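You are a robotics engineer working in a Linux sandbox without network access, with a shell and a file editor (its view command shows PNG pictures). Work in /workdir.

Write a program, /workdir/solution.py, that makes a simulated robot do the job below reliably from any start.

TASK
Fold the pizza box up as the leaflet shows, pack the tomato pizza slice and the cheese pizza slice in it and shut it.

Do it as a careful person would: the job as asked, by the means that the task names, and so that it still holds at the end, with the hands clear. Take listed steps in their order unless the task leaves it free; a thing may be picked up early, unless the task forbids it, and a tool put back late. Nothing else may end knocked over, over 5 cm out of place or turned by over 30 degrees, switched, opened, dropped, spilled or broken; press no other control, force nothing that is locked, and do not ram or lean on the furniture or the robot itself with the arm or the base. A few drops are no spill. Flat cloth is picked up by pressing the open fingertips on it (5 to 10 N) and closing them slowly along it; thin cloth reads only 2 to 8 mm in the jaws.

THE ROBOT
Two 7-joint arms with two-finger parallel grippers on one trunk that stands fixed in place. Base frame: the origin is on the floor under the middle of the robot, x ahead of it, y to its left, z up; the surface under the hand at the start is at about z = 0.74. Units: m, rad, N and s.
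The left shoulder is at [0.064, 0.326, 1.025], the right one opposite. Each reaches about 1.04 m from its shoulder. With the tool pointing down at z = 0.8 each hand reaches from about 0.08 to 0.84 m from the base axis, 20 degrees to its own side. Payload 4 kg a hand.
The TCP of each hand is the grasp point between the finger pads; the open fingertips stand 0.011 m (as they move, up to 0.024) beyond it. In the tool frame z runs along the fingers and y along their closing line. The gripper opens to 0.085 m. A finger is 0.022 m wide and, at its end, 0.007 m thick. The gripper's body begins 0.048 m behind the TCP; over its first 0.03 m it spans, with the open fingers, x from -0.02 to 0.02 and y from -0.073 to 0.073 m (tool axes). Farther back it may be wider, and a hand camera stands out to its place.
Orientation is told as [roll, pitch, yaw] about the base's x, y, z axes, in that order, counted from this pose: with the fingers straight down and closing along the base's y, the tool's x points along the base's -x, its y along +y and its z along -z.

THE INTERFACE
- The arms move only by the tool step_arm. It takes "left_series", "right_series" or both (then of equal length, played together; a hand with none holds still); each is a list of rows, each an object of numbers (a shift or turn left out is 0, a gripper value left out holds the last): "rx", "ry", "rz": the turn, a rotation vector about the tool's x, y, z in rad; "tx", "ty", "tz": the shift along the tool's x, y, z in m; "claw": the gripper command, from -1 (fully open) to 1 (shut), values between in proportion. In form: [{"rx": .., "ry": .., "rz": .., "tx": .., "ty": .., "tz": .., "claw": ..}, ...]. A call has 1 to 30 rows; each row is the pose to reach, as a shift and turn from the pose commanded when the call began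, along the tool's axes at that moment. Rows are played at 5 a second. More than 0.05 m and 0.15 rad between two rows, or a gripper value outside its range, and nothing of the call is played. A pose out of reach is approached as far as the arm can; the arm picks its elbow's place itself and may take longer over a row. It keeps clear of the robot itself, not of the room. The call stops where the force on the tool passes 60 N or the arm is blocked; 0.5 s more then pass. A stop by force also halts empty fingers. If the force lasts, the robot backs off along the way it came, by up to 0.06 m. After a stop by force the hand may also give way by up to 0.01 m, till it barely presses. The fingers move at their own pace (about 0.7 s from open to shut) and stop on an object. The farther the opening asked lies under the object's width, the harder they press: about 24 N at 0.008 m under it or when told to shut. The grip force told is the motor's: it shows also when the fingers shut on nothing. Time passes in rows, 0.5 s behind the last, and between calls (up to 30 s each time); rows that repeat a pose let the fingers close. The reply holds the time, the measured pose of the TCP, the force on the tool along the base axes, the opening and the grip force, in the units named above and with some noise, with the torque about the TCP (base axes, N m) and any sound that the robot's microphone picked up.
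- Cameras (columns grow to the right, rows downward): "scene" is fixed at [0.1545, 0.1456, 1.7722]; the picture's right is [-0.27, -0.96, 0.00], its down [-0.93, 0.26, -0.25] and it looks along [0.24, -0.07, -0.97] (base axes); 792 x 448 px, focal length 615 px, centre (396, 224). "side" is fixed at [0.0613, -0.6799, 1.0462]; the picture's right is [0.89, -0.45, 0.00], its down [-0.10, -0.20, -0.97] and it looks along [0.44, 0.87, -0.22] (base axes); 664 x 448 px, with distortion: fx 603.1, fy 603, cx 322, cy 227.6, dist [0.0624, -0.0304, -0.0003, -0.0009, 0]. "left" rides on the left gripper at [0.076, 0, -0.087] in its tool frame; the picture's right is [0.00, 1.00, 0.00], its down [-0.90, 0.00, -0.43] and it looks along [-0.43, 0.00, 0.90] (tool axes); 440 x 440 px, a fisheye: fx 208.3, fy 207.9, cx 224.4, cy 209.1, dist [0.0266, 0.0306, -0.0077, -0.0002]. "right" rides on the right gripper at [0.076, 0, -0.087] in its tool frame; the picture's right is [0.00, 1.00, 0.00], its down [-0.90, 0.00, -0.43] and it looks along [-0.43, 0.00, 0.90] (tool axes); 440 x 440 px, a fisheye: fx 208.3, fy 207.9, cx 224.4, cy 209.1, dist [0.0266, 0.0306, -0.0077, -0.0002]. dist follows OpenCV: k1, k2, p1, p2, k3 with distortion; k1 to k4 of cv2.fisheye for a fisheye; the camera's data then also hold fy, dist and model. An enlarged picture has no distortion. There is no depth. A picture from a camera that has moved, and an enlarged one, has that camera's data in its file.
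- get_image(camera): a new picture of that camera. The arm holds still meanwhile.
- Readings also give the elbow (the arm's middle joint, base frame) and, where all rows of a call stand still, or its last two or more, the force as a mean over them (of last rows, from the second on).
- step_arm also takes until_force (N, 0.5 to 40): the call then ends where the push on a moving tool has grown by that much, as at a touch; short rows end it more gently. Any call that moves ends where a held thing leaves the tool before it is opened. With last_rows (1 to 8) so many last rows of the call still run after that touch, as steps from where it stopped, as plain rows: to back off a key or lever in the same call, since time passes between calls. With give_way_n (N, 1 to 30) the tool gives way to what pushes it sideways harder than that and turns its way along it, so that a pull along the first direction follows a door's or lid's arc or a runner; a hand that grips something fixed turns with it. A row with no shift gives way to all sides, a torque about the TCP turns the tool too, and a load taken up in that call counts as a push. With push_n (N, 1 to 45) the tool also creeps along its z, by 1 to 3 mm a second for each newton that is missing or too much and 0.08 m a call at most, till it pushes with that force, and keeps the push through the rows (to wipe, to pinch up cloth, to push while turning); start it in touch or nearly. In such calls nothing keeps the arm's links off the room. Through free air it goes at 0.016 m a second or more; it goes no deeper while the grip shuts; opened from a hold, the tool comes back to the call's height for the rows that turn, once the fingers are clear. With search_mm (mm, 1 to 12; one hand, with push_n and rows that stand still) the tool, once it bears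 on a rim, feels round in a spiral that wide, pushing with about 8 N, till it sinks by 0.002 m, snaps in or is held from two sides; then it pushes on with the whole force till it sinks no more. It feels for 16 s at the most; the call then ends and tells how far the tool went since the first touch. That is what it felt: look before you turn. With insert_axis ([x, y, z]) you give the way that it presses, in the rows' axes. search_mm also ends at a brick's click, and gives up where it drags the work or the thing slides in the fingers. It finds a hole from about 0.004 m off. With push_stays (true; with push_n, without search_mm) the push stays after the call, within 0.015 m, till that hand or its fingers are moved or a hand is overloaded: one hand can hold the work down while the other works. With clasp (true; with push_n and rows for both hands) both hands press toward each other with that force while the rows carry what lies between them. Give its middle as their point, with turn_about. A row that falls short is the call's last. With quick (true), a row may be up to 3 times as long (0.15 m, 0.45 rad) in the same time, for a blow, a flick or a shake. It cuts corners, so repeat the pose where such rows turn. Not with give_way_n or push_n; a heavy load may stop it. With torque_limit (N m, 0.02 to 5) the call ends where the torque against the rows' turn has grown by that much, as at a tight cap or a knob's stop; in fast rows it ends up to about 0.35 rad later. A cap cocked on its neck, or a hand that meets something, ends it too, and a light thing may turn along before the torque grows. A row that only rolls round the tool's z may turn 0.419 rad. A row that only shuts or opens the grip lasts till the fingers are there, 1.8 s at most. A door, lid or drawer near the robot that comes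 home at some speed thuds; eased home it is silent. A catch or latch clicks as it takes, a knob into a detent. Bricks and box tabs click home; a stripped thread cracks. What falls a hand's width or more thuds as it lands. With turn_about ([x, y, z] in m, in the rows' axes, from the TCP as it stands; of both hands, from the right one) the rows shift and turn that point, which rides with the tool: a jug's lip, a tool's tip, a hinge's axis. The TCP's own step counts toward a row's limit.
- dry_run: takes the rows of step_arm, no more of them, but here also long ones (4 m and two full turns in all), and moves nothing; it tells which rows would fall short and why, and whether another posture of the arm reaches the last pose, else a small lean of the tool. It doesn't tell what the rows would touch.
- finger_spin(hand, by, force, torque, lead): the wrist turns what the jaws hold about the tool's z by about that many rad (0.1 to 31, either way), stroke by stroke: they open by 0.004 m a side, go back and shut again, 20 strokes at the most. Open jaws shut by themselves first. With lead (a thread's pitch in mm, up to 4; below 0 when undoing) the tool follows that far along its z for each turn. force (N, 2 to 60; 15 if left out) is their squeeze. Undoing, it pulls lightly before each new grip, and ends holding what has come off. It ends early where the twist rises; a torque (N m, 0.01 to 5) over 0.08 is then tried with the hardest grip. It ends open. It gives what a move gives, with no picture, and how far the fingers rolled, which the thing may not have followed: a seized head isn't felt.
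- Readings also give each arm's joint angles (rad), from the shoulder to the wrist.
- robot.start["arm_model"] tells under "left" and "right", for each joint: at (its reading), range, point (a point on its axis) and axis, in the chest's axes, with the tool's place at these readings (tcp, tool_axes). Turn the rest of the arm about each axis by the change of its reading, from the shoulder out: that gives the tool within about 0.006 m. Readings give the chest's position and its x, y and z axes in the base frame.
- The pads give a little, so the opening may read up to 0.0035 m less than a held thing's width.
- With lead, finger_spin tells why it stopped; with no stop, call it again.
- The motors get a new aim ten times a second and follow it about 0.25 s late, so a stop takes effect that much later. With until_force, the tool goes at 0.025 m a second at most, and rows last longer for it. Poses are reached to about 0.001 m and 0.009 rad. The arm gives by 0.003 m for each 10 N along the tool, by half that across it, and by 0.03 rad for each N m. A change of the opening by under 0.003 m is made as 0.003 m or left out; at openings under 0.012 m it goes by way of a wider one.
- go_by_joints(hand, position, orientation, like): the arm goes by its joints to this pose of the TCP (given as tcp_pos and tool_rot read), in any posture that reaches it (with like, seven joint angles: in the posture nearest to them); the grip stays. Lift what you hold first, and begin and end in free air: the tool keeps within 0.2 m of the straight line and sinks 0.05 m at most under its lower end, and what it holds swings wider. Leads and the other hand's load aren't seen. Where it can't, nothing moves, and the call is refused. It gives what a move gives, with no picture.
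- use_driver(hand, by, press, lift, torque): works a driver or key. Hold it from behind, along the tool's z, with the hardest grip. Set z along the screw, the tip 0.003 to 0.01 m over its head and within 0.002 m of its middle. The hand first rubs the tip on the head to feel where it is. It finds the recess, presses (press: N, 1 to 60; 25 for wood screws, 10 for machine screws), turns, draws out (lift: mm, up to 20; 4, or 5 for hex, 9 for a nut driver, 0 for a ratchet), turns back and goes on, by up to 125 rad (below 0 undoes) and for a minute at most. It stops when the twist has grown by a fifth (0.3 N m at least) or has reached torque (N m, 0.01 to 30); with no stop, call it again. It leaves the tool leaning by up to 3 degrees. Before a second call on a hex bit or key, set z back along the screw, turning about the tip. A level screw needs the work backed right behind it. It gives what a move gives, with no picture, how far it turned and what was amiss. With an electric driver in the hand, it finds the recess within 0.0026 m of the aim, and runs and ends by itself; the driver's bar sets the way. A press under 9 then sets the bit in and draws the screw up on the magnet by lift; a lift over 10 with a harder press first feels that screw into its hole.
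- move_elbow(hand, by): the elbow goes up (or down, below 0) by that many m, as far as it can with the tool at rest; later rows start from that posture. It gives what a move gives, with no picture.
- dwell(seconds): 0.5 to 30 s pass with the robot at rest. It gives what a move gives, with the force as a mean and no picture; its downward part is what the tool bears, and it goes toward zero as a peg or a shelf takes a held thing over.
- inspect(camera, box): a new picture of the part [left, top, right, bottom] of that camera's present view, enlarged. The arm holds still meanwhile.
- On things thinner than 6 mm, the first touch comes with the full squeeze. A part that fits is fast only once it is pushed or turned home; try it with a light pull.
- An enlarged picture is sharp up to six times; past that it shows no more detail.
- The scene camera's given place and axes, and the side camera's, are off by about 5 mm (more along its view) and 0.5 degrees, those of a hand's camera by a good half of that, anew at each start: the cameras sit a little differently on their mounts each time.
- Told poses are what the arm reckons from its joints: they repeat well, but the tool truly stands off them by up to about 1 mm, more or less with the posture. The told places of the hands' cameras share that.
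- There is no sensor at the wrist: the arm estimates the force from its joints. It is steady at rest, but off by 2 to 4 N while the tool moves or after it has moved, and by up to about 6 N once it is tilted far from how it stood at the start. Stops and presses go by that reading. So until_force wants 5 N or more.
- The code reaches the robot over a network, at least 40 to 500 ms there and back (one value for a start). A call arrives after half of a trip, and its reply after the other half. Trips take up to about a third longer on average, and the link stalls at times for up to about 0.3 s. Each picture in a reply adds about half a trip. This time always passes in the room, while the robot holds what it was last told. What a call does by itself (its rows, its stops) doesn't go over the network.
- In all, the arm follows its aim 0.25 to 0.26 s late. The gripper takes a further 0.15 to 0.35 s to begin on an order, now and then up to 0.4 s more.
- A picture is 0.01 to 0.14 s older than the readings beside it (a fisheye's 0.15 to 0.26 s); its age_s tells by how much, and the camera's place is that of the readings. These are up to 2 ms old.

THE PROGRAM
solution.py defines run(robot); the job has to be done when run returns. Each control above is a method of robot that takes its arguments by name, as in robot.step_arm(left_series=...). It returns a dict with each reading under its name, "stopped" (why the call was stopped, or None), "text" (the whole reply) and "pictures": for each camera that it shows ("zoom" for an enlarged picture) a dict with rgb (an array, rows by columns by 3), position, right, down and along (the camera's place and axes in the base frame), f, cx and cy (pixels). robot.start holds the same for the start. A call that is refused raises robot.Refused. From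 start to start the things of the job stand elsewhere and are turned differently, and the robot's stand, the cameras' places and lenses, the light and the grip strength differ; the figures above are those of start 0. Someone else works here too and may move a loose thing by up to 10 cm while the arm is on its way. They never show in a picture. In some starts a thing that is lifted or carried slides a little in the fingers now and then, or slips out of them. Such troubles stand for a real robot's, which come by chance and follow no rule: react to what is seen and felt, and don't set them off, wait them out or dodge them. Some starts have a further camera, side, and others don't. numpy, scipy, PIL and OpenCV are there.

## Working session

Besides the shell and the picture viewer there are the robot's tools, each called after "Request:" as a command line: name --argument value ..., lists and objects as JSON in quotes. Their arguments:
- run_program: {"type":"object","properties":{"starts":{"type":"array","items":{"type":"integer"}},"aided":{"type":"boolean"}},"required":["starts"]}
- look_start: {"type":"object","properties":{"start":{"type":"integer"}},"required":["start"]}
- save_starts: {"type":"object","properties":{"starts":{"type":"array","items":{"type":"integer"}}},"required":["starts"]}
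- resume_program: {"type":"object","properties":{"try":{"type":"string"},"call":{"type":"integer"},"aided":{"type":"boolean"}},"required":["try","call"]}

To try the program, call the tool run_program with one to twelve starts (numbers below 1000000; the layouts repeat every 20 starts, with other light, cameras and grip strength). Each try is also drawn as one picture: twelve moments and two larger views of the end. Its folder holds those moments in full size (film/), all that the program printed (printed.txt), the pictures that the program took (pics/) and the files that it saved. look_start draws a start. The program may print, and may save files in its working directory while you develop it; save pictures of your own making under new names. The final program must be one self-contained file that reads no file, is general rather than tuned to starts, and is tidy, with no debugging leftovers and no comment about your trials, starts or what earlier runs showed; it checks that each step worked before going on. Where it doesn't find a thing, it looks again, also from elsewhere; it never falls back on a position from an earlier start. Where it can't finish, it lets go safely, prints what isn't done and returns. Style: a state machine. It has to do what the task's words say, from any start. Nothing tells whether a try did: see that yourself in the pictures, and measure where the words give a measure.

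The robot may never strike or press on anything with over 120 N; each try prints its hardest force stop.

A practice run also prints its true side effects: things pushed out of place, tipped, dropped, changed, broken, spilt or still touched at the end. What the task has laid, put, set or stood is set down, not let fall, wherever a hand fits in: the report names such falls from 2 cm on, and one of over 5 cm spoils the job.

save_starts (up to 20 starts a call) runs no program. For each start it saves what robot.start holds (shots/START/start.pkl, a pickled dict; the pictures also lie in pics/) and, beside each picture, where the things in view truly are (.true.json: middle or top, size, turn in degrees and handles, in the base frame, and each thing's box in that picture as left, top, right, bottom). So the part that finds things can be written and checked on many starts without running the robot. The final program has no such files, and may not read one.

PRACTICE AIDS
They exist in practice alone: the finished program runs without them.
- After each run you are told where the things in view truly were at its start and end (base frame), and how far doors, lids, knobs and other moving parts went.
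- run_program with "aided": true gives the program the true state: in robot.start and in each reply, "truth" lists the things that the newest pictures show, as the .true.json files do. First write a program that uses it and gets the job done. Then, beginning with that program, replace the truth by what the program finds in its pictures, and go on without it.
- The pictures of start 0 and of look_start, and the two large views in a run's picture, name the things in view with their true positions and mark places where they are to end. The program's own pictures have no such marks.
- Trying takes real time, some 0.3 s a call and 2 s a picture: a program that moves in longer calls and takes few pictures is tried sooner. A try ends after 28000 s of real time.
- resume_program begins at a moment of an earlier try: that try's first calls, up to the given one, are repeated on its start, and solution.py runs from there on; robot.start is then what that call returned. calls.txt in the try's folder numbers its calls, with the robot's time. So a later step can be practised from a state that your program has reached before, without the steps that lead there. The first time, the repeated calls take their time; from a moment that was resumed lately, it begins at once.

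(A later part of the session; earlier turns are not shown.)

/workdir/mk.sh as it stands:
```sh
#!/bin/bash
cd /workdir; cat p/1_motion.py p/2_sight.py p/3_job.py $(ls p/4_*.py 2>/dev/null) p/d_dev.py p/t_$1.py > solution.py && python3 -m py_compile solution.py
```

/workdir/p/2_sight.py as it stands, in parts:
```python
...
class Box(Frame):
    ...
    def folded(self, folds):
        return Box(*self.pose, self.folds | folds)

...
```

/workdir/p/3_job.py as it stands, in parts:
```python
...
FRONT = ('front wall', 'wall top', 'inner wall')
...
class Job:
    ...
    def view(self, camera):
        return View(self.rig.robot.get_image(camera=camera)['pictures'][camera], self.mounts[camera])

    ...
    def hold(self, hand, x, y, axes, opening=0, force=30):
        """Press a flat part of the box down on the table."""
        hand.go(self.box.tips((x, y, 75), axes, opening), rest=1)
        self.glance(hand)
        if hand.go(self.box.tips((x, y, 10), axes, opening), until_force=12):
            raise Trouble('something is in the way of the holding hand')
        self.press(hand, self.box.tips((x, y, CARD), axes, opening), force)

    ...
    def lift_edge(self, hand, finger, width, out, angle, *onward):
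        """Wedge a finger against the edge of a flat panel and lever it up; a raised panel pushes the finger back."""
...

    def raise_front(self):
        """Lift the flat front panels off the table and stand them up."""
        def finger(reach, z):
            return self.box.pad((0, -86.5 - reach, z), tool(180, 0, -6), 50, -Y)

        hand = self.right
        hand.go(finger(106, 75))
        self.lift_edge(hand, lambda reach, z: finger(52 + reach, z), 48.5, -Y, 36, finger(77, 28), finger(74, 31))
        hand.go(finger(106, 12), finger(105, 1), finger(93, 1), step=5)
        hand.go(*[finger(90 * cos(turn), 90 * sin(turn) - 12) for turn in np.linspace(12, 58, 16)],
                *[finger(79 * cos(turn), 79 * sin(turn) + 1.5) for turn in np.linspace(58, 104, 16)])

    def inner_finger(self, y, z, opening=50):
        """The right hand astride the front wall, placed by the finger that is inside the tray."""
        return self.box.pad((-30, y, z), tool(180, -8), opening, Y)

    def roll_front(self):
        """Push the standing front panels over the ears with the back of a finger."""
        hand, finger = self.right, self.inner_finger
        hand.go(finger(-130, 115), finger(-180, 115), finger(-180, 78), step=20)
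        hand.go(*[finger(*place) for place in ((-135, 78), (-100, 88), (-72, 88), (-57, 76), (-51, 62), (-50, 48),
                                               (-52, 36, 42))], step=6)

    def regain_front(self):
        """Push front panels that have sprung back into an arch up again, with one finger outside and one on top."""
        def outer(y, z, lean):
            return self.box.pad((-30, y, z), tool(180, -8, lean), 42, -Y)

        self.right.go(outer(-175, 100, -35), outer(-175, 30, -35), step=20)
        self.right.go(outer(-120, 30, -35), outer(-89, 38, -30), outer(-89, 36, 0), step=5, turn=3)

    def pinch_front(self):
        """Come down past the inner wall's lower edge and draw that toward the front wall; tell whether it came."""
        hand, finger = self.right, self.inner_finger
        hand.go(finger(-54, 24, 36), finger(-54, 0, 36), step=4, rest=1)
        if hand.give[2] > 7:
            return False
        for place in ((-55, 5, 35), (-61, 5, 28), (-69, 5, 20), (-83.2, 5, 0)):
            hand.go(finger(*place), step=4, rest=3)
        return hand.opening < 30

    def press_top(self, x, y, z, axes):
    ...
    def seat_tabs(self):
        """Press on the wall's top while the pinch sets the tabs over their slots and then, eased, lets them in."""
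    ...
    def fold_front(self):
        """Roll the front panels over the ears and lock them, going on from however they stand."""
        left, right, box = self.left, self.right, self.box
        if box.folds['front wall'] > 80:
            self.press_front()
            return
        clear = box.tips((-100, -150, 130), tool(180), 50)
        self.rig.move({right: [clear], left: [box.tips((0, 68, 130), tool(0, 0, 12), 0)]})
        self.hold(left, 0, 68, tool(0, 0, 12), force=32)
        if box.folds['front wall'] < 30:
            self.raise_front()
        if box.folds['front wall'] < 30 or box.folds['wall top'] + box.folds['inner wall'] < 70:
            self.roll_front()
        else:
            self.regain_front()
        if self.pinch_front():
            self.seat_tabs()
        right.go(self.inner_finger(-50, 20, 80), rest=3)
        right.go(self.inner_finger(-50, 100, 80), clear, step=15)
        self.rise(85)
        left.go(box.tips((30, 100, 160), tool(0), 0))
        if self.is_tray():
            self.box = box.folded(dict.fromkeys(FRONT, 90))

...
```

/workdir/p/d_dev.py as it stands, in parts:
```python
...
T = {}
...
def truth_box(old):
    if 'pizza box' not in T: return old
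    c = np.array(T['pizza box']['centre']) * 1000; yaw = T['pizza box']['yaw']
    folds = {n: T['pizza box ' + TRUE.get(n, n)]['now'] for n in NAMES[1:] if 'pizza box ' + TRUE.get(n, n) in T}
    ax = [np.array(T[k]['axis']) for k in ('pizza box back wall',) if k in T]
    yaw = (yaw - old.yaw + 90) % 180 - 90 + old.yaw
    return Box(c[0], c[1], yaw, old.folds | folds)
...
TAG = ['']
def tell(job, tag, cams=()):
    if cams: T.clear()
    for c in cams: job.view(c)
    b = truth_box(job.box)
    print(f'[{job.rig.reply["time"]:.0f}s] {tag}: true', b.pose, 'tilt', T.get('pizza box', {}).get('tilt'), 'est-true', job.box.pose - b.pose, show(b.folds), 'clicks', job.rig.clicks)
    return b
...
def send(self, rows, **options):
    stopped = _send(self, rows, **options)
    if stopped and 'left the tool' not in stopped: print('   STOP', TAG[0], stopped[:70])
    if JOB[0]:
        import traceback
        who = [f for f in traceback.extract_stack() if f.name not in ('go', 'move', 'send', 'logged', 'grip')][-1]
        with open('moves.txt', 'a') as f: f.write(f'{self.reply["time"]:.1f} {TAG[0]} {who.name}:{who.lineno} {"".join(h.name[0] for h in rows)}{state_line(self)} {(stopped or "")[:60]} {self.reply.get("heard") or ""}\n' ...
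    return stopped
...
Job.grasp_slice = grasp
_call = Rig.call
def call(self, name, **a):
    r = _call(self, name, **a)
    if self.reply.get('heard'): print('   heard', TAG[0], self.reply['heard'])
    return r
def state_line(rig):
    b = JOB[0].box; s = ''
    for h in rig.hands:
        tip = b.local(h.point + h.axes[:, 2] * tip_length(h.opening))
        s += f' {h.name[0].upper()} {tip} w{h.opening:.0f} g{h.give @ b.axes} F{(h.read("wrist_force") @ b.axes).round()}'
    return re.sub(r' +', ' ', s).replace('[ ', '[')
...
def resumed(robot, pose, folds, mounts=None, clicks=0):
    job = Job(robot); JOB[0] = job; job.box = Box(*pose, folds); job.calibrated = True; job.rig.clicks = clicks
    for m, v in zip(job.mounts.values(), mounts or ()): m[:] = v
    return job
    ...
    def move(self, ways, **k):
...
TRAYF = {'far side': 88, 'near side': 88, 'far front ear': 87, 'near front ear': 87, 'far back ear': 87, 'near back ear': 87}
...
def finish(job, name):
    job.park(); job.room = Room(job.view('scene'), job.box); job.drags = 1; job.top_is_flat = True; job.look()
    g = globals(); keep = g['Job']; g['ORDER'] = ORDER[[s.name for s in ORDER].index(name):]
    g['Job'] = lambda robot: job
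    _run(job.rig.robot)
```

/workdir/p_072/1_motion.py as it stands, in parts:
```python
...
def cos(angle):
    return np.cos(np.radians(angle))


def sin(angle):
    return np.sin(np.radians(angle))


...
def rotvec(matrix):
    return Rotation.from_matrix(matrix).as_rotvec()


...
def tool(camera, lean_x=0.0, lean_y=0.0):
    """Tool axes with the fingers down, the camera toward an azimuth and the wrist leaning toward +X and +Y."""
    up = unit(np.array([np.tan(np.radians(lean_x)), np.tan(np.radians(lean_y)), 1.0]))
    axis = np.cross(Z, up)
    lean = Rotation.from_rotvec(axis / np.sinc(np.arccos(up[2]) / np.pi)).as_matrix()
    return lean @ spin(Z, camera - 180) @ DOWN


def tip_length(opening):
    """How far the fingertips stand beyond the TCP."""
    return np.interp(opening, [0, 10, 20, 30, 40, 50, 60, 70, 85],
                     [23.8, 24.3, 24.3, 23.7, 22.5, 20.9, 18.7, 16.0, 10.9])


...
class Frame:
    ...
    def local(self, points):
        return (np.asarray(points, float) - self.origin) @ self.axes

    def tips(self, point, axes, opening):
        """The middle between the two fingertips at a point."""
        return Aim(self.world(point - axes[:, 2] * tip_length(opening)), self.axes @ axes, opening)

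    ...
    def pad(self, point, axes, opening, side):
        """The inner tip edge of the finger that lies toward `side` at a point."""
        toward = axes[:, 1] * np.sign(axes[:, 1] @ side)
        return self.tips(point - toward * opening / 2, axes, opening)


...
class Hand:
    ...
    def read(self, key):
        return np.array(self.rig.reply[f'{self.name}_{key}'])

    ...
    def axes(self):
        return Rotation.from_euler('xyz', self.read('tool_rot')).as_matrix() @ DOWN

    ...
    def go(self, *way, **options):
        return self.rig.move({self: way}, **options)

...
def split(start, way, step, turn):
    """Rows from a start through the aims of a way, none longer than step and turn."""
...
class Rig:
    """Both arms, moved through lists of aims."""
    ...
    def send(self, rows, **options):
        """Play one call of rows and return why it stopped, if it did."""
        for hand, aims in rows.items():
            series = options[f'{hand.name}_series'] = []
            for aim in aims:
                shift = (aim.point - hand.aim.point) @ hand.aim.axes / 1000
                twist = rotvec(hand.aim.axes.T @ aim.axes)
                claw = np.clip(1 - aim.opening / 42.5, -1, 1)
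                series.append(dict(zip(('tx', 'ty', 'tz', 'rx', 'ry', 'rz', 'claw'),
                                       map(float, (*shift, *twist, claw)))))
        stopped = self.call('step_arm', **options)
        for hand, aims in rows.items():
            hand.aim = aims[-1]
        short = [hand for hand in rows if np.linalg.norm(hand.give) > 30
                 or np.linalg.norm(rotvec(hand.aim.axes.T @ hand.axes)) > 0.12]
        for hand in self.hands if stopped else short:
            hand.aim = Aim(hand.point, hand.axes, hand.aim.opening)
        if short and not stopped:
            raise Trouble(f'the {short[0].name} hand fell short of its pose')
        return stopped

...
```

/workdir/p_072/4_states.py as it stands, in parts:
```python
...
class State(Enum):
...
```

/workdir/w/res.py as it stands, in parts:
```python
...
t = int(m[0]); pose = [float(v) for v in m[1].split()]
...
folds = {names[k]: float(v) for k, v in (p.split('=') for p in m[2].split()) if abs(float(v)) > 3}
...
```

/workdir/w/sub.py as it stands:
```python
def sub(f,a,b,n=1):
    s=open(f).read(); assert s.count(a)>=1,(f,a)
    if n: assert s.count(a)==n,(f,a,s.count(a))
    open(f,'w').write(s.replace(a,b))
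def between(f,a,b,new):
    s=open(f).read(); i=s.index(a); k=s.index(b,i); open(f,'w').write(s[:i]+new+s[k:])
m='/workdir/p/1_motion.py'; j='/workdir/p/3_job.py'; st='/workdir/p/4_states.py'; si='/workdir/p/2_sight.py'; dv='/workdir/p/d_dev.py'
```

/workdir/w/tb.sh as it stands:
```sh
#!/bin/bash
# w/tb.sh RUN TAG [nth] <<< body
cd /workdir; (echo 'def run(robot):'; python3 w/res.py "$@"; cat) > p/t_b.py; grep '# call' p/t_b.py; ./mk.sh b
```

```bash
cd /workdir; for s in 121 123 125; do grep " FRONT " runs/073_start$s/moves.txt | sed -n 6,21p | sed 's/ FRONT / /; s/ L \[.* R \[/ R [/' | cut -c1-100; echo; done; awk '$2>400 && $2<414' runs/073_start122/calls.txt; cat > p/t_b.py <<'E'
def run(robot):
    job = resumed(robot, [482.5,121.3,-10.3], TRAYF)
    print(state_line(job.rig))
    tell(job,'now',('scene','left','right'))
E
./mk.sh b
```

```text
361.6 raise_front:927 r R [-0.4 -167.9 78.4] w50 g[-0.4 -0.2 0.7] F[-2. 1. 1.]  
362.7 lift_edge:861 r R [0.1 -168.4 11.3] w50 g[0.1 -0.2 0.6] F[0. -1. -0.]  
365.7 lift_edge:863 r R [0.7 -158.4 2.6] w54 g[0.6 -10.2 0.9] F[-0. -15. 6.]  
369.2 lift_edge:866 r R [1. -144.4 36.3] w54 g[1. -8.2 1.9] F[-0. -12. 6.]  
370.2 lift_edge:869 r R [-0.2 -167.9 33.5] w50 g[-0.3 0.2 0.4] F[-1. 0. -1.]  
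373.2 raise_front:929 r R [0.5 -158.4 3.4] w51 g[0.4 -3.6 -0.5] F[0. -5. -0.]  
379.9 raise_front:930 r R [-0.8 -50.6 84.7] w50 g[-0.9 0.3 2.2] F[1. -3. 3.]  
381.1 raise_front:930 r R [-0.6 -42. 83. ] w50 g[-0.7 0.6 2.1] F[-0. -2. 3.]  
385.0 roll_front:940 r R [-29.6 -205.5 77.4] w50 g[0.4 -0.4 -0.5] F[1. 0. -1.]  
391.7 roll_front:941 r R [-29.9 -74.5 50. ] w50 g[0.1 0.5 1.9] F[-1. 0. 6.]  
392.8 roll_front:941 r R [-30.5 -72.4 37.3] w42 g[-0.4 0.5 1.2] F[-0. 1. 3.]  
395.5 pinch_front:955 r R [-30. -70.7 3.6] w37 g[0.1 1.2 3.4] F[-0. 0. 8.]  
397.2 pinch_front:959 r R [-30.1 -70.4 4.2] w36 g[0. 2.1 -0.9] F[0. 6. -1.]  
398.7 pinch_front:959 r R [-30.6 -72.8 3.9] w29 g[-0.5 2. -1.2] F[1. 8. -1.]  
400.4 pinch_front:959 r R [-29.9 -75.7 4.2] w25 g[0.2 3.3 -1.1] F[1. 10. -0.]  
402.6 pinch_front:959 r R [-30.1 -79.4 3.9] w18 g[-0.2 3.6 -0.6] F[1. 11. -1.]  

385.0 raise_front:927 r R [-0.6 -167.2 77.6] w50 g[-0.6 0.4 -0.1] F[0. 1. 1.]  
386.0 lift_edge:861 r R [-0.7 -168. 10.9] w50 g[-0.8 0. 0.2] F[1. -1. 0.]  
388.2 lift_edge:863 r R [0.6 -160. 2.5] w53 g[0.6 -11.8 1.1] F[-2. -18. 5.]  
391.6 lift_edge:866 r R [0.9 -145.2 37.3] w52 g[0.9 -9. 3.2] F[-2. -14. 9.]  
392.5 lift_edge:869 r R [-0.9 -167.9 33.8] w50 g[-0.9 0.2 0.6] F[1. 0. 0.]  
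395.2 raise_front:929 r R [-0.1 -159.2 3.5] w51 g[-0.2 -4.5 -0.4] F[-0. -8. 1.]  
401.7 raise_front:930 r R [-0.8 -50.8 83.9] w50 g[-0.9 0. 1.4] F[2. -3. 4.]  
402.7 raise_front:930 r R [-1. -41.6 82.5] w50 g[-1. 0.9 1.6] F[2. -2. 4.]  
405.7 roll_front:940 r R [-30.9 -204.9 78.2] w50 g[-0.8 0.1 0.1] F[1. -0. 2.]  
412.2 roll_front:941 r R [-30.6 -74.6 50. ] w51 g[-0.6 0.4 1.8] F[1. 0. 5.]  
413.7 roll_front:941 r R [-30.9 -71.9 38.6] w42 g[-0.9 0.9 2.5] F[1. 0. 4.]  
416.3 pinch_front:955 r R [-30.2 -70.9 3.9] w36 g[-0.1 1. 3.8] F[-0. -0. 8.]  
417.8 pinch_front:959 r R [-30.6 -71.5 4.2] w35 g[-0.7 0.9 -0.9] F[2. 3. 0.]  
419.7 pinch_front:959 r R [-30.5 -74.6 4.1] w28 g[-0.5 0.4 -0.9] F[1. 2. 0.]  
421.8 pinch_front:959 r R [-30.6 -77.3 4.3] w23 g[-0.6 1.8 -0.9] F[1. 4. 0.]  
423.8 pinch_front:959 r R [-30.4 -83.9 4.2] w9 g[-0.4 -0.6 -0.4] F[-0. -1. 1.]  

394.4 raise_front:927 r R [-0.4 -167.3 78.2] w50 g[-0.4 0.3 0.5] F[-2. -0. -2.]  
396.2 lift_edge:861 r R [0.1 -168. 11.2] w50 g[0. 0.2 0.5] F[1. 1. -1.]  
399.0 lift_edge:863 r R [1.5 -159.4 2.1] w54 g[1.6 -11.2 0.5] F[-3. -18. 4.]  
402.4 lift_edge:866 r R [1.7 -144.7 36.6] w53 g[1.7 -8.6 2.3] F[-2. -14. 7.]  
403.3 lift_edge:869 r R [-0.3 -167.3 33.9] w50 g[-0.3 0.8 0.7] F[-1. 0. -1.]  
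406.0 raise_front:929 r R [0.6 -158.4 3.6] w52 g[0.7 -3.7 -0.3] F[-0. -6. -1.]  
412.7 raise_front:930 r R [0.7 -50.6 85. ] w51 g[0.7 0.2 2.4] F[0. -4. -1.]  
413.7 raise_front:930 r R [0.8 -41.9 83.7] w50 g[0.8 0.6 2.8] F[-1. -3. 1.]  
416.7 roll_front:940 r R [-29.6 -205. 77.8] w50 g[0.4 -0.1 -0.3] F[-0. -2. -2.]  
423.3 roll_front:941 r R [-30.4 -72.9 50.2] w51 g[-0.3 1.9 2. ] F[-2. 0. 2.]  
424.8 roll_front:941 r R [-30.4 -71.5 37.8] w42 g[-0.5 1.4 1.7] F[-1. 0. 1.]  
427.4 pinch_front:955 r R [-30.1 -70.2 3.3] w36 g[-0. 1.7 3.2] F[-2. 0. 5.]  
429.1 pinch_front:959 r R [-30.1 -70.2 4.2] w36 g[-0. 2.2 -1. ] F[0. 3. -3.]  
430.5 pinch_front:959 r R [-30.3 -74. 4.4] w28 g[-0.2 0.9 -0.6] F[-1. 3. -3.]  
433.3 pinch_front:959 r R [-29.2 -79.5 5.6] w20 g[0. 0. 0.] F[-1. 1. -1.] stopped in row 5 (right ha
434.5 pinch_front:959 l R [-29.2 -79.4 5.6] w21 g[0. 0.1 0. ] F[-0. 0. -2.]  

164 401.3 s step_arm
165 402.6 s step_arm
166 405.8 s step_arm
167 412.6 s step_arm
168 413.8 s step_arm
```

Request:
resume_program --try "073_start122" --call 165 --aided true

```text
start 122: the program ran to its end; ended at 404 s after 3 calls; force stops 0; side effects: carry is still touched; carry inner is still touched; picture: runs/075_start122/film.png
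truly, at the start (base frame, m): pizza box middle [0.502, 0.11, 0.741], turned -19.0 degrees; tomato pizza slice middle [0.402, -0.206, 0.757], turned 8.0 degrees; pizza box inside top [0.503, 0.112, 0.743], turned -19.0 degrees; cheese pizza slice middle [0.489, -0.194, 0.757], turned 8.0 degrees; clear pane middle [0.523, -0.35, 0.794], turned 0.0 degrees; pizza box back wall middle [0.538, 0.215, 0.741], turned to -0.0 degrees (shut 90.0, open 0.0); pizza box left back ear middle [0.438, 0.249, 0.741], turned to 0.0 degrees (shut 90.0, open 0.0); pizza board middle [0.446, -0.2, 0.744], turned -82.0 degrees; pizza box left side middle [0.402, 0.145, 0.741], turned to 0.0 degrees (shut 90.0, open 0.0); pane holder middle [0.523, -0.38, 0.752], turned 0.0 degrees; pizza box right back ear middle [0.638, 0.18, 0.741], turned to 0.0 degrees (shut 90.0, open 0.0); pizza box lid middle [0.573, 0.315, 0.741], turned to -0.0 degrees (shut 90.0, open 0.0); yellow sign middle [0.523, -0.41, 0.765], turned 0.0 degrees; pizza box left lid wing middle [0.483, 0.349, 0.741], turned to 0.0 degrees (shut 90.0, open 0.0); pizza box right side middle [0.602, 0.076, 0.741], turned to 0.0 degrees (shut 90.0, open 0.0); pizza box right lid wing middle [0.664, 0.287, 0.741], turned to 0.0 degrees (shut 90.0, open 0.0)
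truly, at the end (base frame, m): pizza box middle [0.484, 0.122, 0.741], turned -10.0 degrees; tomato pizza slice middle [0.402, -0.206, 0.757], turned 8.0 degrees; pizza box inside top [0.484, 0.124, 0.743], turned -10.0 degrees; cheese pizza slice middle [0.489, -0.194, 0.757], turned 8.0 degrees; pizza box back wall middle [0.504, 0.231, 0.742], turned to 0.3 degrees (shut 90.0, open 0.0); pizza box inner wall middle [0.469, 0.043, 0.81], turned to 50.8 degrees (shut 90.0, open 0.0); pizza box left back ear middle [0.445, 0.215, 0.766], turned to 87.8 degrees (shut 90.0, open 0.0); pizza box right back ear middle [0.555, 0.195, 0.767], turned to 87.3 degrees (shut 90.0, open 0.0); pizza box wall top middle [0.466, 0.025, 0.792], turned to 13.6 degrees (shut 90.0, open 0.0); pizza box front wall middle [0.467, 0.031, 0.765], turned to 75.6 degrees (shut 90.0, open 0.0); pizza box left front ear middle [0.416, 0.049, 0.767], turned to 88.2 degrees (shut 90.0, open 0.0); pizza box right front ear middle [0.522, 0.029, 0.768], turned to 87.7 degrees (shut 90.0, open 0.0); pizza box left side middle [0.403, 0.137, 0.766], turned to 87.6 degrees (shut 90.0, open 0.0); pizza box right side middle [0.566, 0.107, 0.766], turned to 85.7 degrees (shut 90.0, open 0.0); pizza box lid middle [0.523, 0.335, 0.742], turned to -0.4 degrees (shut 90.0, open 0.0); pizza box right lid wing middle [0.618, 0.321, 0.742], turned to 0.1 degrees (shut 90.0, open 0.0)
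truly, parts that move: pizza box back wall turns from 90 (shut) to 0 (open) degrees: -0 at the start, -0 to 0.4 on the way, 0.3 at the end; pizza box left back ear turns from 90 (shut) to 0 (open) degrees: 0 at the start, -27.9 to 147.7 on the way, 87.8 at the end; pizza box left side turns from 90 (shut) to 0 (open) degrees: 0 at the start, 0 to 146.7 on the way, 87.6 at the end; pizza box right back ear turns from 90 (shut) to 0 (open) degrees: 0 at the start, -24.1 to 146.9 on the way, 87.3 at the end; pizza box lid turns from 90 (shut) to 0 (open) degrees: -0 at the start, -0.5 to -0 on the way, -0.4 at the end; pizza box left lid wing turns from 90 (shut) to 0 (open) degrees: 0 at the start, 0 to 0.2 on the way, 0.1 at the end; pizza box right side turns from 90 (shut) to 0 (open) degrees: 0 at the start, 0 to 144.8 on the way, 85.7 at the end; pizza box right lid wing turns from 90 (shut) to 0 (open) degrees: 0 at the start, 0 to 0.2 on the way, 0.1 at the end
 L [1.5 67.9 2.6] w0 g[0. 0. 0.] F[-5. 2. 33.] R [-0.4 -42.4 83. ] w50 g[0. 0. 0.] F[-1. -2. 3.]
[403s] now: true [484. 122. -10.] tilt 0 est-true [-1.5 -0.7 -0.3] fw=76 top=14 in=51 fS=86 fFE=88 fBE=87 nS=88 nFE=88 nBE=88 clicks 0
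```

```bash
cd /workdir; cat w/res.py; w/tb.sh 073_start121 BACK_EARS <<'E'
    job.box = job.box.folded(TRAYF); left, right, box = job.left, job.right, job.box
    def edge(tag):
        T.clear(); job.view('scene'); job.view('left'); t = truth_box(box); f = t.folds
        a = np.cumsum([f[n] for n in FRONT]); e = [-86.5 - cos(a) @ [48.1, 6.6, 45.5], 1.5 + sin(a) @ [48.1, 6.6, 45.5]]
        p = box.local(right.point + right.axes[:, 2] * tip_length(right.opening))
        print(tag, 'tip', p[1:], 'F', (right.read('wrist_force') @ box.axes)[1:], [round(f[n]) for n in FRONT], 'edge', np.array(e))
    job.rig.move({right: [box.tips((-100, -150, 130), tool(180), 50)], left: [box.tips((0, 68, 130), tool(0, 0, 12), 0)]})
    job.hold(left, 0, 68, tool(0, 0, 12), force=32)
    job.raise_front(); edge('raised')
    finger = job.inner_finger
    right.go(finger(-130, 115), finger(-180, 115), finger(-180, 78), step=20); edge('free')
    for place in ((-160, 78), (-135, 78), (-118, 83), (-100, 88), (-72, 88), (-57, 76), (-51, 62), (-50, 48), (-52, 36, 42)):
        right.go(finger(*place), step=6); edge(place)
E
```

```text
"""python3 w/res.py RUN TAG [nth] -> prints the call after that look and the resumed(...) line"""
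import sys, json, re
run, tag = sys.argv[1], sys.argv[2]; nth = int(sys.argv[3]) if len(sys.argv) > 3 else 0
txt = open(f'/workdir/runs/{run}/printed.txt').read()
mounts = [[float(v) for v in g.split()] for g in re.findall(r'\[([^\]]*)\]', re.findall(r'mounts (.*)', txt)[-1])]
m = re.findall(r'\[(\d+)s\] ' + tag + r' [\d.]+ at \[([^\]]*)\].*\| true (.*)\| off.*clicks (\d+)', txt)[nth]
t = int(m[0]); pose = [float(v) for v in m[1].split()]
names = dict(zip('base fw top in bw lid flap fS fFE fBE fW nS nFE nBE nW'.split(), ['base', 'front wall', 'wall top', 'inner wall', 'back wall', 'lid', 'flap', 'far side', 'far front ear', 'far back ear', 'far wing', 'near side', 'near front ear', 'near back ear', 'near wing']))
folds = {names[k]: float(v) for k, v in (p.split('=') for p in m[2].split()) if abs(float(v)) > 3}
calls = [l.split() for l in open(f'/workdir/runs/{run}/calls.txt')]
call = [c for c in calls if c[0].isdigit() and float(c[1]) < t + 1.0 and c[3] == 'get_image'][-1]
print('# call', call)
print(f'    job = resumed(robot, {pose}, {folds}, {mounts}, {m[3]})')
# call ['150', '347.1', 's', 'get_image']
```

Request:
resume_program --try "073_start121" --call 150 --aided true

```text
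start 121: the program ran to its end; ended at 402 s after 47 calls; force stops 0; side effects: carry is still touched; carry inner is still touched; picture: runs/076_start121/film.png
truly, at the start (base frame, m): pizza box middle [0.409, 0.178, 0.741], turned 0.0 degrees; tomato pizza slice middle [0.425, -0.104, 0.757], turned 1.0 degrees; pizza box inside top [0.409, 0.18, 0.743], turned 0.0 degrees; cheese pizza slice middle [0.513, -0.103, 0.757], turned 1.0 degrees; clear pane middle [0.473, -0.25, 0.794], turned 0.0 degrees; yellow sign middle [0.473, -0.31, 0.765], turned 0.0 degrees; pane holder middle [0.473, -0.28, 0.752], turned 0.0 degrees; pizza board middle [0.469, -0.103, 0.744], turned -89.0 degrees; pizza box inner wall middle [0.408, 0.013, 0.741], turned to 0.0 degrees (shut 90.0, open 0.0); pizza box back wall middle [0.41, 0.289, 0.741], turned to -0.0 degrees (shut 90.0, open 0.0); pizza box right back ear middle [0.516, 0.288, 0.741], turned to 0.0 degrees (shut 90.0, open 0.0); pizza box lid middle [0.411, 0.395, 0.741], turned to -0.0 degrees (shut 90.0, open 0.0); pizza box right lid wing middle [0.507, 0.397, 0.741], turned to 0.0 degrees (shut 90.0, open 0.0); pizza box wall top middle [0.408, 0.04, 0.741], turned to 0.0 degrees (shut 90.0, open 0.0); post cap middle [0.343, -0.395, 0.748], turned -90.0 degrees; pizza box right side middle [0.515, 0.177, 0.741], turned to 0.0 degrees (shut 90.0, open 0.0)
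truly, at the end (base frame, m): pizza box middle [0.421, 0.194, 0.741], turned 0.0 degrees; tomato pizza slice middle [0.425, -0.104, 0.757], turned 1.0 degrees; pizza box inside top [0.421, 0.195, 0.743], turned 0.0 degrees; cheese pizza slice middle [0.513, -0.103, 0.757], turned 1.0 degrees; pizza box wall top middle [0.421, 0.111, 0.79], turned to 83.9 degrees (shut 90.0, open 0.0); pizza box left front ear middle [0.368, 0.111, 0.766], turned to 89.9 degrees (shut 90.0, open 0.0); pizza box inner wall middle [0.421, 0.136, 0.78], turned to 31.4 degrees (shut 90.0, open 0.0); pizza box back wall middle [0.421, 0.304, 0.742], turned to 0.5 degrees (shut 90.0, open 0.0); pizza box front wall middle [0.421, 0.107, 0.766], turned to 90.5 degrees (shut 90.0, open 0.0); pizza box left back ear middle [0.366, 0.278, 0.766], turned to 88.1 degrees (shut 90.0, open 0.0); pizza box right back ear middle [0.476, 0.278, 0.766], turned to 87.6 degrees (shut 90.0, open 0.0); pizza box right front ear middle [0.473, 0.11, 0.766], turned to 89.9 degrees (shut 90.0, open 0.0); pizza box left side middle [0.339, 0.194, 0.766], turned to 89.0 degrees (shut 90.0, open 0.0); pizza box right side middle [0.503, 0.194, 0.766], turned to 89.0 degrees (shut 90.0, open 0.0); pizza box lid middle [0.421, 0.41, 0.742], turned to -0.5 degrees (shut 90.0, open 0.0); pizza box left lid wing middle [0.325, 0.413, 0.742], turned to 0.1 degrees (shut 90.0, open 0.0)
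truly, parts that move: pizza box inner wall turns from 90 (shut) to 0 (open) degrees: 0 at the start, 0 to 32.9 on the way, 31.4 at the end; pizza box back wall turns from 90 (shut) to 0 (open) degrees: -0 at the start, -0 to 0.5 on the way, 0.5 at the end; pizza box right back ear turns from 90 (shut) to 0 (open) degrees: 0 at the start, -34.5 to 148.2 on the way, 87.6 at the end; pizza box lid turns from 90 (shut) to 0 (open) degrees: -0 at the start, -0.5 to -0 on the way, -0.5 at the end; pizza box right lid wing turns from 90 (shut) to 0 (open) degrees: 0 at the start, 0 to 0.1 on the way, 0.1 at the end; pizza box wall top turns from 90 (shut) to 0 (open) degrees: 0 at the start, 0 to 83.9 on the way, 83.9 at the end; pizza box right side turns from 90 (shut) to 0 (open) degrees: 0 at the start, 0 to 148.2 on the way, 89 at the end; pizza box left back ear turns from 90 (shut) to 0 (open) degrees: 0 at the start, -45.2 to 148.3 on the way, 88.1 at the end
   glance 0.87 [-0.2 -0.4 -0. ] true-est [ 0.8  1.6 -0.2]
   press left depth 14.3 F [-4.9  4.  33.2] give [-0.4 -0.8 13.7]
   lift right 9.8/15N 7.7/11N box [0.8 1.6] top=3 in=9
raised tip [-42.7  82.7] F [-1.   1.6] [86, 19, 23] edge [-60.2  92. ]
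free tip [-204.6   78.9] F [0.2 0.2] [42, 9, 13] edge [-145.6   80.2]
(-160, 78) tip [-184.8   79.2] F [ 0.  -1.6] [42, 9, 13] edge [-145.6   80.2]
(-135, 78) tip [-160.    80.7] F [-3.4  2.3] [41, 17, 22] edge [-135.1   83. ]
(-118, 83) tip [-143.    85.7] F [-2.5  1.8] [50, 16, 22] edge [-121.7   89.8]
(-100, 88) tip [-124.3   91. ] F [-2.   3.8] [62, 17, 22] edge [-102.6   95.1]
(-72, 88) tip [-96.8  91.5] F [-2.2  2.4] [78, 18, 23] edge [-74.   95.1]
(-57, 76) tip [-80.5  78.7] F [-0.   3.6] [90, 24, 28] edge [-47.  83.]
(-51, 62) tip [-74.8  65.4] F [-0.5  4. ] [90, 42, 33] edge [-37.6  66. ]
(-50, 48) tip [-73.5  50.6] F [-1.   4.5] [90, 64, 33] edge [-35.   46.6]
(-52, 36, 42) tip [-71.4  38.6] F [2.4 3.2] [90, 84, 32] edge [-38.5  30.5]
```

```bash
cd /workdir; python3 - <<'E'
exec(open('/workdir/w/sub.py').read())
between(j,"    def raise_front(","    def inner_finger(",'''    def front_edge(self):
        """How far out from the base and how high the free edge of the front panels stands."""
        turns = np.cumsum([self.box.folds[name] for name in FRONT])
        return np.array([cos(turns), sin(turns)]) @ (48.1, 6.6, 45.5)

    def raise_front(self):
        """Stand the front panels up by their free edge, lifting that off the table first if it lies there."""
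        def finger(reach, z):
            return self.box.pad((0, -86.5 - reach, z), tool(180, 0, -6), 50, -Y)

        hand, (out, height) = self.right, self.front_edge()
        hand.go(finger(106, 75 + max(height - 40, 0)))
        if height < 7:
            self.lift_edge(hand, lambda reach, z: finger(52 + reach, z), 48.5, -Y, 36, finger(77, 28), finger(74, 31))
        low = max(height - 10, 1)
        hand.go(finger(106, low + 11), finger(105, low), finger(out - 7, low), step=5)
        arc = ([(90 * cos(turn), 90 * sin(turn) - 12) for turn in np.linspace(12, 58, 16)]
               + [(79 * cos(turn), 79 * sin(turn) + 1.5) for turn in np.linspace(58, 104, 16)])
        hand.go(*[finger(reach, z) for reach, z in arc if z > low])

''')
sub(j,"""        hand.go(finger(-130, 115), finger(-180, 115), finger(-180, 78), step=20)
        hand.go(*[finger(*place) for place in ((-135, 78), (-100, 88), (-72, 88), (-57, 76), (-51, 62), (-50, 48),
                                               (-52, 36, 42))], step=6)
""","""        hand.go(finger(-130, 115), finger(-185, 115), finger(-185, 62), step=20)
        hand.go(*[finger(*place) for place in ((-150, 62), (-125, 77), (-100, 88), (-72, 88), (-57, 76), (-51, 62),
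                                               (-50, 48), (-52, 36, 42))], step=6)
""")
sub(j,"        return hand.opening < 30\n","        return 6 < hand.opening < 30\n")
sub(j,"""        if box.folds['front wall'] < 30:
            self.raise_front()
        if box.folds['front wall'] < 30 or box.folds['wall top'] + box.folds['inner wall'] < 70:
            self.roll_front()
        else:
            self.regain_front()
""","""        if box.folds['wall top'] + box.folds['inner wall'] > 70:
            self.regain_front()
        else:
            if self.front_edge()[1] < 72:
                self.raise_front()
            self.roll_front()
""")
sub(m,"""        short = [hand for hand in rows if np.linalg.norm(hand.give) > 30
                 or np.linalg.norm(rotvec(hand.aim.axes.T @ hand.axes)) > 0.12]
""","""        short = [hand for hand in rows if f'{hand.name} hand out of reach' in self.reply['text']]
""")
sub(dv,"""{state_line(self)} {(stopped""","""{state_line(self)} Q {self.left.read("joint angles").round(2).tolist()} {self.left.read("elbow").round(2).tolist()} {self.right.read("joint angles").round(2).tolist()} {self.right.read("elbow").round(2).tolist()} {(stopped""")
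sub(dv,"""    if self.reply.get('heard'): print('   heard', TAG[0], self.reply['heard'])
""","""    if self.reply.get('heard'): print('   heard', TAG[0], self.reply['heard'])
    for k in self.reply:
        if k not in KNOWN: print('   STOP note', TAG[0], k[:40], str(self.reply[k])[:120])
""")
sub(dv,"_call = Rig.call\n","""_call = Rig.call
KNOWN = ['stopped', 'text', 'time', 'chest position', 'chest axes', 'pictures', 'truth', 'heard'] + [h + k for h in ('left', 'right') for k in ('_tcp_pos', '_tool_rot', '_wrist_force', '_ft_torque', '_opening', '_gripper_force', '_joint angles', '_elbow', " joints allow a turn about the tool's z of")]
""")
E
w/tb.sh 073_start122 BACK_EARS <<'E'
    job.box = job.box.folded(TRAYF); left, right, box = job.left, job.right, job.box
    def edge(tag):
        T.clear(); job.view('scene'); job.view('left'); t = truth_box(box); f = t.folds
        a = np.cumsum([f[n] for n in FRONT]); e = [-86.5 - cos(a) @ [48.1, 6.6, 45.5], 1.5 + sin(a) @ [48.1, 6.6, 45.5]]
        p = box.local(right.point + right.axes[:, 2] * tip_length(right.opening))
        print(tag, 'tip', p[1:], 'F', (right.read('wrist_force') @ box.axes)[1:], [round(f[n]) for n in FRONT], 'edge', np.array(e))
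    job.rig.move({right: [box.tips((-100, -150, 130), tool(180), 50)], left: [box.tips((0, 68, 130), tool(0, 0, 12), 0)]})
    job.hold(left, 0, 68, tool(0, 0, 12), force=32)
    job.raise_front(); edge('raised')
    finger = job.inner_finger
    right.go(finger(-130, 115), finger(-185, 115), finger(-185, 62), step=20); edge('free')
    for place in ((-150, 62), (-137, 70), (-125, 77), (-100, 88), (-72, 88), (-57, 76), (-51, 62), (-50, 48), (-52, 36, 42)):
        right.go(finger(*place), step=6); edge(place)
    ok = job.pinch_front(); edge(('pinch', ok, right.opening)); job.seat_tabs(); edge('seated')
E
```

```text
# call ['150', '367.4', 's', 'get_image']
```

Request:
resume_program --try "073_start122" --call 150 --aided true

```text
start 122: the program ran to its end; ended at 466 s after 67 calls; force stops 0; side effects: none; picture: runs/077_start122/film.png
truly, at the start (base frame, m): pizza box middle [0.502, 0.11, 0.741], turned -19.0 degrees; tomato pizza slice middle [0.402, -0.206, 0.757], turned 8.0 degrees; pizza box inside top [0.503, 0.112, 0.743], turned -19.0 degrees; cheese pizza slice middle [0.489, -0.194, 0.757], turned 8.0 degrees; clear pane middle [0.523, -0.35, 0.794], turned 0.0 degrees; pizza box back wall middle [0.538, 0.215, 0.741], turned to -0.0 degrees (shut 90.0, open 0.0); pizza box left back ear middle [0.438, 0.249, 0.741], turned to 0.0 degrees (shut 90.0, open 0.0); pizza board middle [0.446, -0.2, 0.744], turned -82.0 degrees; pizza box left side middle [0.402, 0.145, 0.741], turned to 0.0 degrees (shut 90.0, open 0.0); pane holder middle [0.523, -0.38, 0.752], turned 0.0 degrees; pizza box right back ear middle [0.638, 0.18, 0.741], turned to 0.0 degrees (shut 90.0, open 0.0); pizza box lid middle [0.573, 0.315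, 0.741], turned to -0.0 degrees (shut 90.0, open 0.0); yellow sign middle [0.523, -0.41, 0.765], turned 0.0 degrees; pizza box left lid wing middle [0.483, 0.349, 0.741], turned to 0.0 degrees (shut 90.0, open 0.0); pizza box right side middle [0.602, 0.076, 0.741], turned to 0.0 degrees (shut 90.0, open 0.0); pizza box right lid wing middle [0.664, 0.287, 0.741], turned to 0.0 degrees (shut 90.0, open 0.0)
truly, at the end (base frame, m): pizza box middle [0.486, 0.121, 0.742], turned -10.0 degrees; tomato pizza slice middle [0.402, -0.206, 0.757], turned 8.0 degrees; pizza box inside top [0.486, 0.122, 0.743], turned -10.0 degrees; cheese pizza slice middle [0.489, -0.194, 0.757], turned 8.0 degrees; pizza box left front ear middle [0.419, 0.048, 0.766], turned to 89.6 degrees (shut 90.0, open 0.0); pizza box inner wall middle [0.472, 0.042, 0.767], turned to 95.9 degrees (shut 90.0, open 0.0); pizza box front wall middle [0.471, 0.035, 0.766], turned to 89.4 degrees (shut 90.0, open 0.0); pizza box wall top middle [0.471, 0.038, 0.79], turned to 83.2 degrees (shut 90.0, open 0.0); pizza box right front ear middle [0.523, 0.029, 0.766], turned to 89.6 degrees (shut 90.0, open 0.0); pizza box left side middle [0.405, 0.135, 0.766], turned to 89.0 degrees (shut 90.0, open 0.0); pizza box right side middle [0.567, 0.106, 0.766], turned to 89.0 degrees (shut 90.0, open 0.0); pizza box left back ear middle [0.447, 0.213, 0.766], turned to 87.7 degrees (shut 90.0, open 0.0); pizza box right back ear middle [0.555, 0.194, 0.766], turned to 87.3 degrees (shut 90.0, open 0.0); pizza box back wall middle [0.505, 0.23, 0.742], turned to -0.1 degrees (shut 90.0, open 0.0); pizza board middle [0.446, -0.2, 0.744], turned -82.0 degrees; leaflet middle [0.816, -0.031, 0.873], turned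 -83.0 degrees
truly, parts that move: pizza box back wall turns from 90 (shut) to 0 (open) degrees: -0 at the start, -0.4 to 0.5 on the way, -0.1 at the end; pizza box left back ear turns from 90 (shut) to 0 (open) degrees: 0 at the start, -27.9 to 147.7 on the way, 87.7 at the end; pizza box left side turns from 90 (shut) to 0 (open) degrees: 0 at the start, 0 to 146.7 on the way, 89 at the end; pizza box right back ear turns from 90 (shut) to 0 (open) degrees: 0 at the start, -24.1 to 146.9 on the way, 87.3 at the end; pizza box lid turns from 90 (shut) to 0 (open) degrees: -0 at the start, -0.5 to -0 on the way, -0.5 at the end; pizza box left lid wing turns from 90 (shut) to 0 (open) degrees: 0 at the start, 0 to 0.2 on the way, 0.1 at the end; pizza box right side turns from 90 (shut) to 0 (open) degrees: 0 at the start, 0 to 144.8 on the way, 89 at the end; pizza box right lid wing turns from 90 (shut) to 0 (open) degrees: 0 at the start, 0 to 0.2 on the way, 0.1 at the end
  glance 0.86 [-0.  -0.6  0. ] true-est [0.5 0.7 0.3]
   STOP note  left_mean force [-5.44, -0.5, 19.98]
   STOP note  right_mean force [-1.02, -0.69, 1.26]
   press left depth 17.8 F [-8.7  4.6 34.1] give [ 0.3  0.7 17.4]
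   STOP note  left_mean force [-7.05, 2.03, 34.27]
   STOP note  right_mean force [-4.78, -12.89, 8.56]
   lift right 10.5/16N 7.9/13N box [1.4 1. ] in=11
raised tip [-41.8  83. ] F [-1.3  4.5] [79, 13, 46] edge [-61.4  85.8]
free tip [-209.6   61.9] F [-0.6  1.9] [39, 1, 24] edge [-148.4   77.3]
(-150, 62) tip [-175.1   62. ] F [-1.1  1.8] [48, 2, 26] edge [-134.5   86.3]
(-137, 70) tip [-161.7   69.9] F [-2.2  1. ] [55, 3, 26] edge [-121.8   91.9]
(-125, 77) tip [-150.   77.] F [-1.8  1.4] [62, 3, 26] edge [-110.2   95.6]
(-100, 88) tip [-125.1   88.2] F [-0.8  2.4] [75, 4, 30] edge [-86.   97.5]
(-72, 88) tip [-97.   88.3] F [-1.1  0.1] [90, 5, 30] edge [-59.2  93.2]
(-57, 76) tip [-82.   76.9] F [-1.4  3.2] [90, 12, 45] edge [-46.1  80.3]
(-51, 62) tip [-75.6  63.9] F [-0.8  3.8] [90, 14, 65] edge [-39.6  64.1]
(-50, 48) tip [-74.2  50.7] F [0.1 4.5] [90, 14, 88] edge [-40.   46.6]
(-52, 36, 42) tip [-72.3  38.3] F [0.  3.2] [90, 11, 110] edge [-46.   32.8]
   STOP note  left_mean force [-5.37, 0.33, 33.83]
   STOP note  right_mean force [1.76, 5.56, -0.6]
   STOP note  left_mean force [-5.52, -0.33, 33.86]
   STOP note  right_mean force [3.17, 7.34, 0.97]
   STOP note  left_mean force [-4.18, -1.17, 32.91]
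   STOP note  right_mean force [3.96, 9.3, 1.15]
   STOP note  left_mean force [-4.2, -1.87, 32.64]
   STOP note  right_mean force [2.99, 9.04, 1.43]
('pinch', True, 22.9) tip [-79.2   4.2] F [6.2 1.3] [90, 39, 127] edge [-71.4  10.5]
   STOP note  left_mean force [-0.83, -1.2, -0.4]
   STOP note  right_mean force [-0.33, -0.17, 1.13]
   STOP note  left_mean force [-8.51, -1.47, 31.68]
   STOP note  right_mean force [1.48, -0.06, 1.07]
   STOP note  left_mean force [-7.82, -1.43, 29.11]
   STOP note  right_mean force [-1.0, -0.82, 1.18]
   STOP note  left_mean force [-7.14, -1.42, 28.91]
   STOP note  right_mean force [-0.4, -0.1, 1.16]
   STOP note  left_mean force [-7.47, -1.09, 32.75]
   STOP note  right_mean force [1.78, 0.37, 0.48]
   heard  click, click
   STOP note  left_mean force [-5.71, -0.37, 31.64]
   STOP note  right_mean force [-0.1, -0.35, 0.34]
   STOP note  left_mean force [0.35, -2.15, -1.44]
   STOP note  right_mean force [-0.26, -0.3, 0.31]
seated tip [-82.2   5.4] F [-0.4  0.4] [89, 83, 96] edge [-79.3   5. ]
```

```bash
cd /workdir; sed -i "s/'_opening', '_gripper_force'/'_opening', '_mean force', '_gripper_force'/" p/d_dev.py; w/tb.sh 073_start122 FRONT <<'E'
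    job.box = job.box.folded({'wall top': 13, 'inner wall': 18})
    globals()['ORDER'] = (State.FRONT, State.TOP)
    finish(job, 'FRONT')
E
```

```text
# call ['200', '477.6', 's', 'get_image']
```

Request:
resume_program --try "073_start122" --call 200 --aided true

```text
start 122: the program ran to its end; ended at 580 s after 47 calls; force stops 0; side effects: none; picture: runs/078_start122/film.png
truly, at the start (base frame, m): pizza box middle [0.502, 0.11, 0.741], turned -19.0 degrees; tomato pizza slice middle [0.402, -0.206, 0.757], turned 8.0 degrees; pizza box inside top [0.503, 0.112, 0.743], turned -19.0 degrees; cheese pizza slice middle [0.489, -0.194, 0.757], turned 8.0 degrees; clear pane middle [0.523, -0.35, 0.794], turned 0.0 degrees; pizza box back wall middle [0.538, 0.215, 0.741], turned to -0.0 degrees (shut 90.0, open 0.0); pizza box left back ear middle [0.438, 0.249, 0.741], turned to 0.0 degrees (shut 90.0, open 0.0); pizza board middle [0.446, -0.2, 0.744], turned -82.0 degrees; pizza box left side middle [0.402, 0.145, 0.741], turned to 0.0 degrees (shut 90.0, open 0.0); pane holder middle [0.523, -0.38, 0.752], turned 0.0 degrees; pizza box right back ear middle [0.638, 0.18, 0.741], turned to 0.0 degrees (shut 90.0, open 0.0); pizza box lid middle [0.573, 0.315, 0.741], turned to -0.0 degrees (shut 90.0, open 0.0); yellow sign middle [0.523, -0.41, 0.765], turned 0.0 degrees; pizza box left lid wing middle [0.483, 0.349, 0.741], turned to 0.0 degrees (shut 90.0, open 0.0); pizza box right side middle [0.602, 0.076, 0.741], turned to 0.0 degrees (shut 90.0, open 0.0); pizza box right lid wing middle [0.664, 0.287, 0.741], turned to 0.0 degrees (shut 90.0, open 0.0)
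truly, at the end (base frame, m): pizza box middle [0.488, 0.113, 0.742], turned -9.0 degrees; tomato pizza slice middle [0.402, -0.206, 0.757], turned 8.0 degrees; pizza box inside top [0.488, 0.115, 0.743], turned -9.0 degrees; cheese pizza slice middle [0.489, -0.194, 0.757], turned 8.0 degrees; clear pane middle [0.523, -0.35, 0.794], turned 0.0 degrees; post cap middle [0.393, -0.495, 0.748], turned -90.0 degrees; chopstick case middle [0.433, 0.575, 0.749], turned -90.0 degrees; yellow sign middle [0.523, -0.41, 0.765], turned 0.0 degrees; pane holder middle [0.523, -0.38, 0.752], turned 0.0 degrees; post cap middle [0.393, -0.57, 0.748], turned -90.0 degrees; pizza board middle [0.446, -0.2, 0.744], turned -82.0 degrees; lunch box lid middle [0.573, 0.602, 0.757], turned -90.0 degrees; pizza box left lid wing middle [0.427, 0.345, 0.742], turned to 0.1 degrees (shut 90.0, open 0.0); guard base middle [0.538, -0.595, 0.756], turned -90.0 degrees; pizza box lid flap middle [0.537, 0.426, 0.742], turned to 0.1 degrees (shut 90.0, open 0.0); pizza box lid middle [0.521, 0.327, 0.741], turned to 0.1 degrees (shut 90.0, open 0.0)
truly, parts that move: pizza box back wall turns from 90 (shut) to 0 (open) degrees: -0 at the start, -1.3 to 0.4 on the way, -0.1 at the end; pizza box left back ear turns from 90 (shut) to 0 (open) degrees: 0 at the start, 0 to 87.8 on the way, 87.5 at the end; pizza box left side turns from 90 (shut) to 0 (open) degrees: 0 at the start, 0 to 89 on the way, 89 at the end; pizza box right back ear turns from 90 (shut) to 0 (open) degrees: 0 at the start, 0 to 87.3 on the way, 87.1 at the end; pizza box lid turns from 90 (shut) to 0 (open) degrees: -0 at the start, -0.4 to 0.1 on the way, 0.1 at the end; pizza box left lid wing turns from 90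 (shut) to 0 (open) degrees: 0 at the start, 0 to 0.1 on the way, 0.1 at the end; pizza box right side turns from 90 (shut) to 0 (open) degrees: 0 at the start, 0 to 89.4 on the way, 89 at the end; pizza box right lid wing turns from 90 (shut) to 0 (open) degrees: 0 at the start, 0 to 0.1 on the way, 0.1 at the end
[488s]  0.93 at [484.2 112.5  -9.1] err [-0.8 -0.5 -0.1] | true fw=17 top=1 in=26 fS=86 fFE=74 fBE=87 nS=88 nFE=87 nBE=88 | off top=10 in=-9 clicks 0
   glance 0.80 [-0.1 -0.9  0.1] true-est [0.8 0.5 0.1]
   press left depth 14.8 F [-7.6  3.7 31.6] give [ 0.3 -0.4 14.5]
   STOP note FRONT stopped in row 5 (right hand) the held thing left the tool; the commanded pose is now the measured one
   heard FRONT click, click
[574s] FRONT 0.94 at [487.2 113.   -8.9] err [-0.8 -0.   0.1] | true fw=89 top=84 in=95 fS=89 fFE=90 fBE=87 nS=89 nFE=90 nBE=88 | off top=6 in=-5 clicks 2
The box is folded, packed and shut.
```

```bash
cd /workdir; sed -i "s/if k not in KNOWN: print/if k not in KNOWN and not k.startswith('stopped in'): print/" p/d_dev.py; ./mk.sh a; cat > w/q.py <<'E'
import sys,re,glob
for d in sorted(glob.glob(f'/workdir/runs/{sys.argv[1]}*')):
    print(d); last=None
    L=[l for l in open(d+'/moves.txt')]
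    for i,l in enumerate(L):
        w=l.split(); q=re.findall(r'\[[^\]]*\]',l.split(' Q ')[1])
        if (w[2].startswith(tuple(sys.argv[2].split(',')))) : print(w[0],w[1],w[2].split(':')[0],*[x.replace(',','') for x in q[:4]])
E
```

```text
(no output)
```

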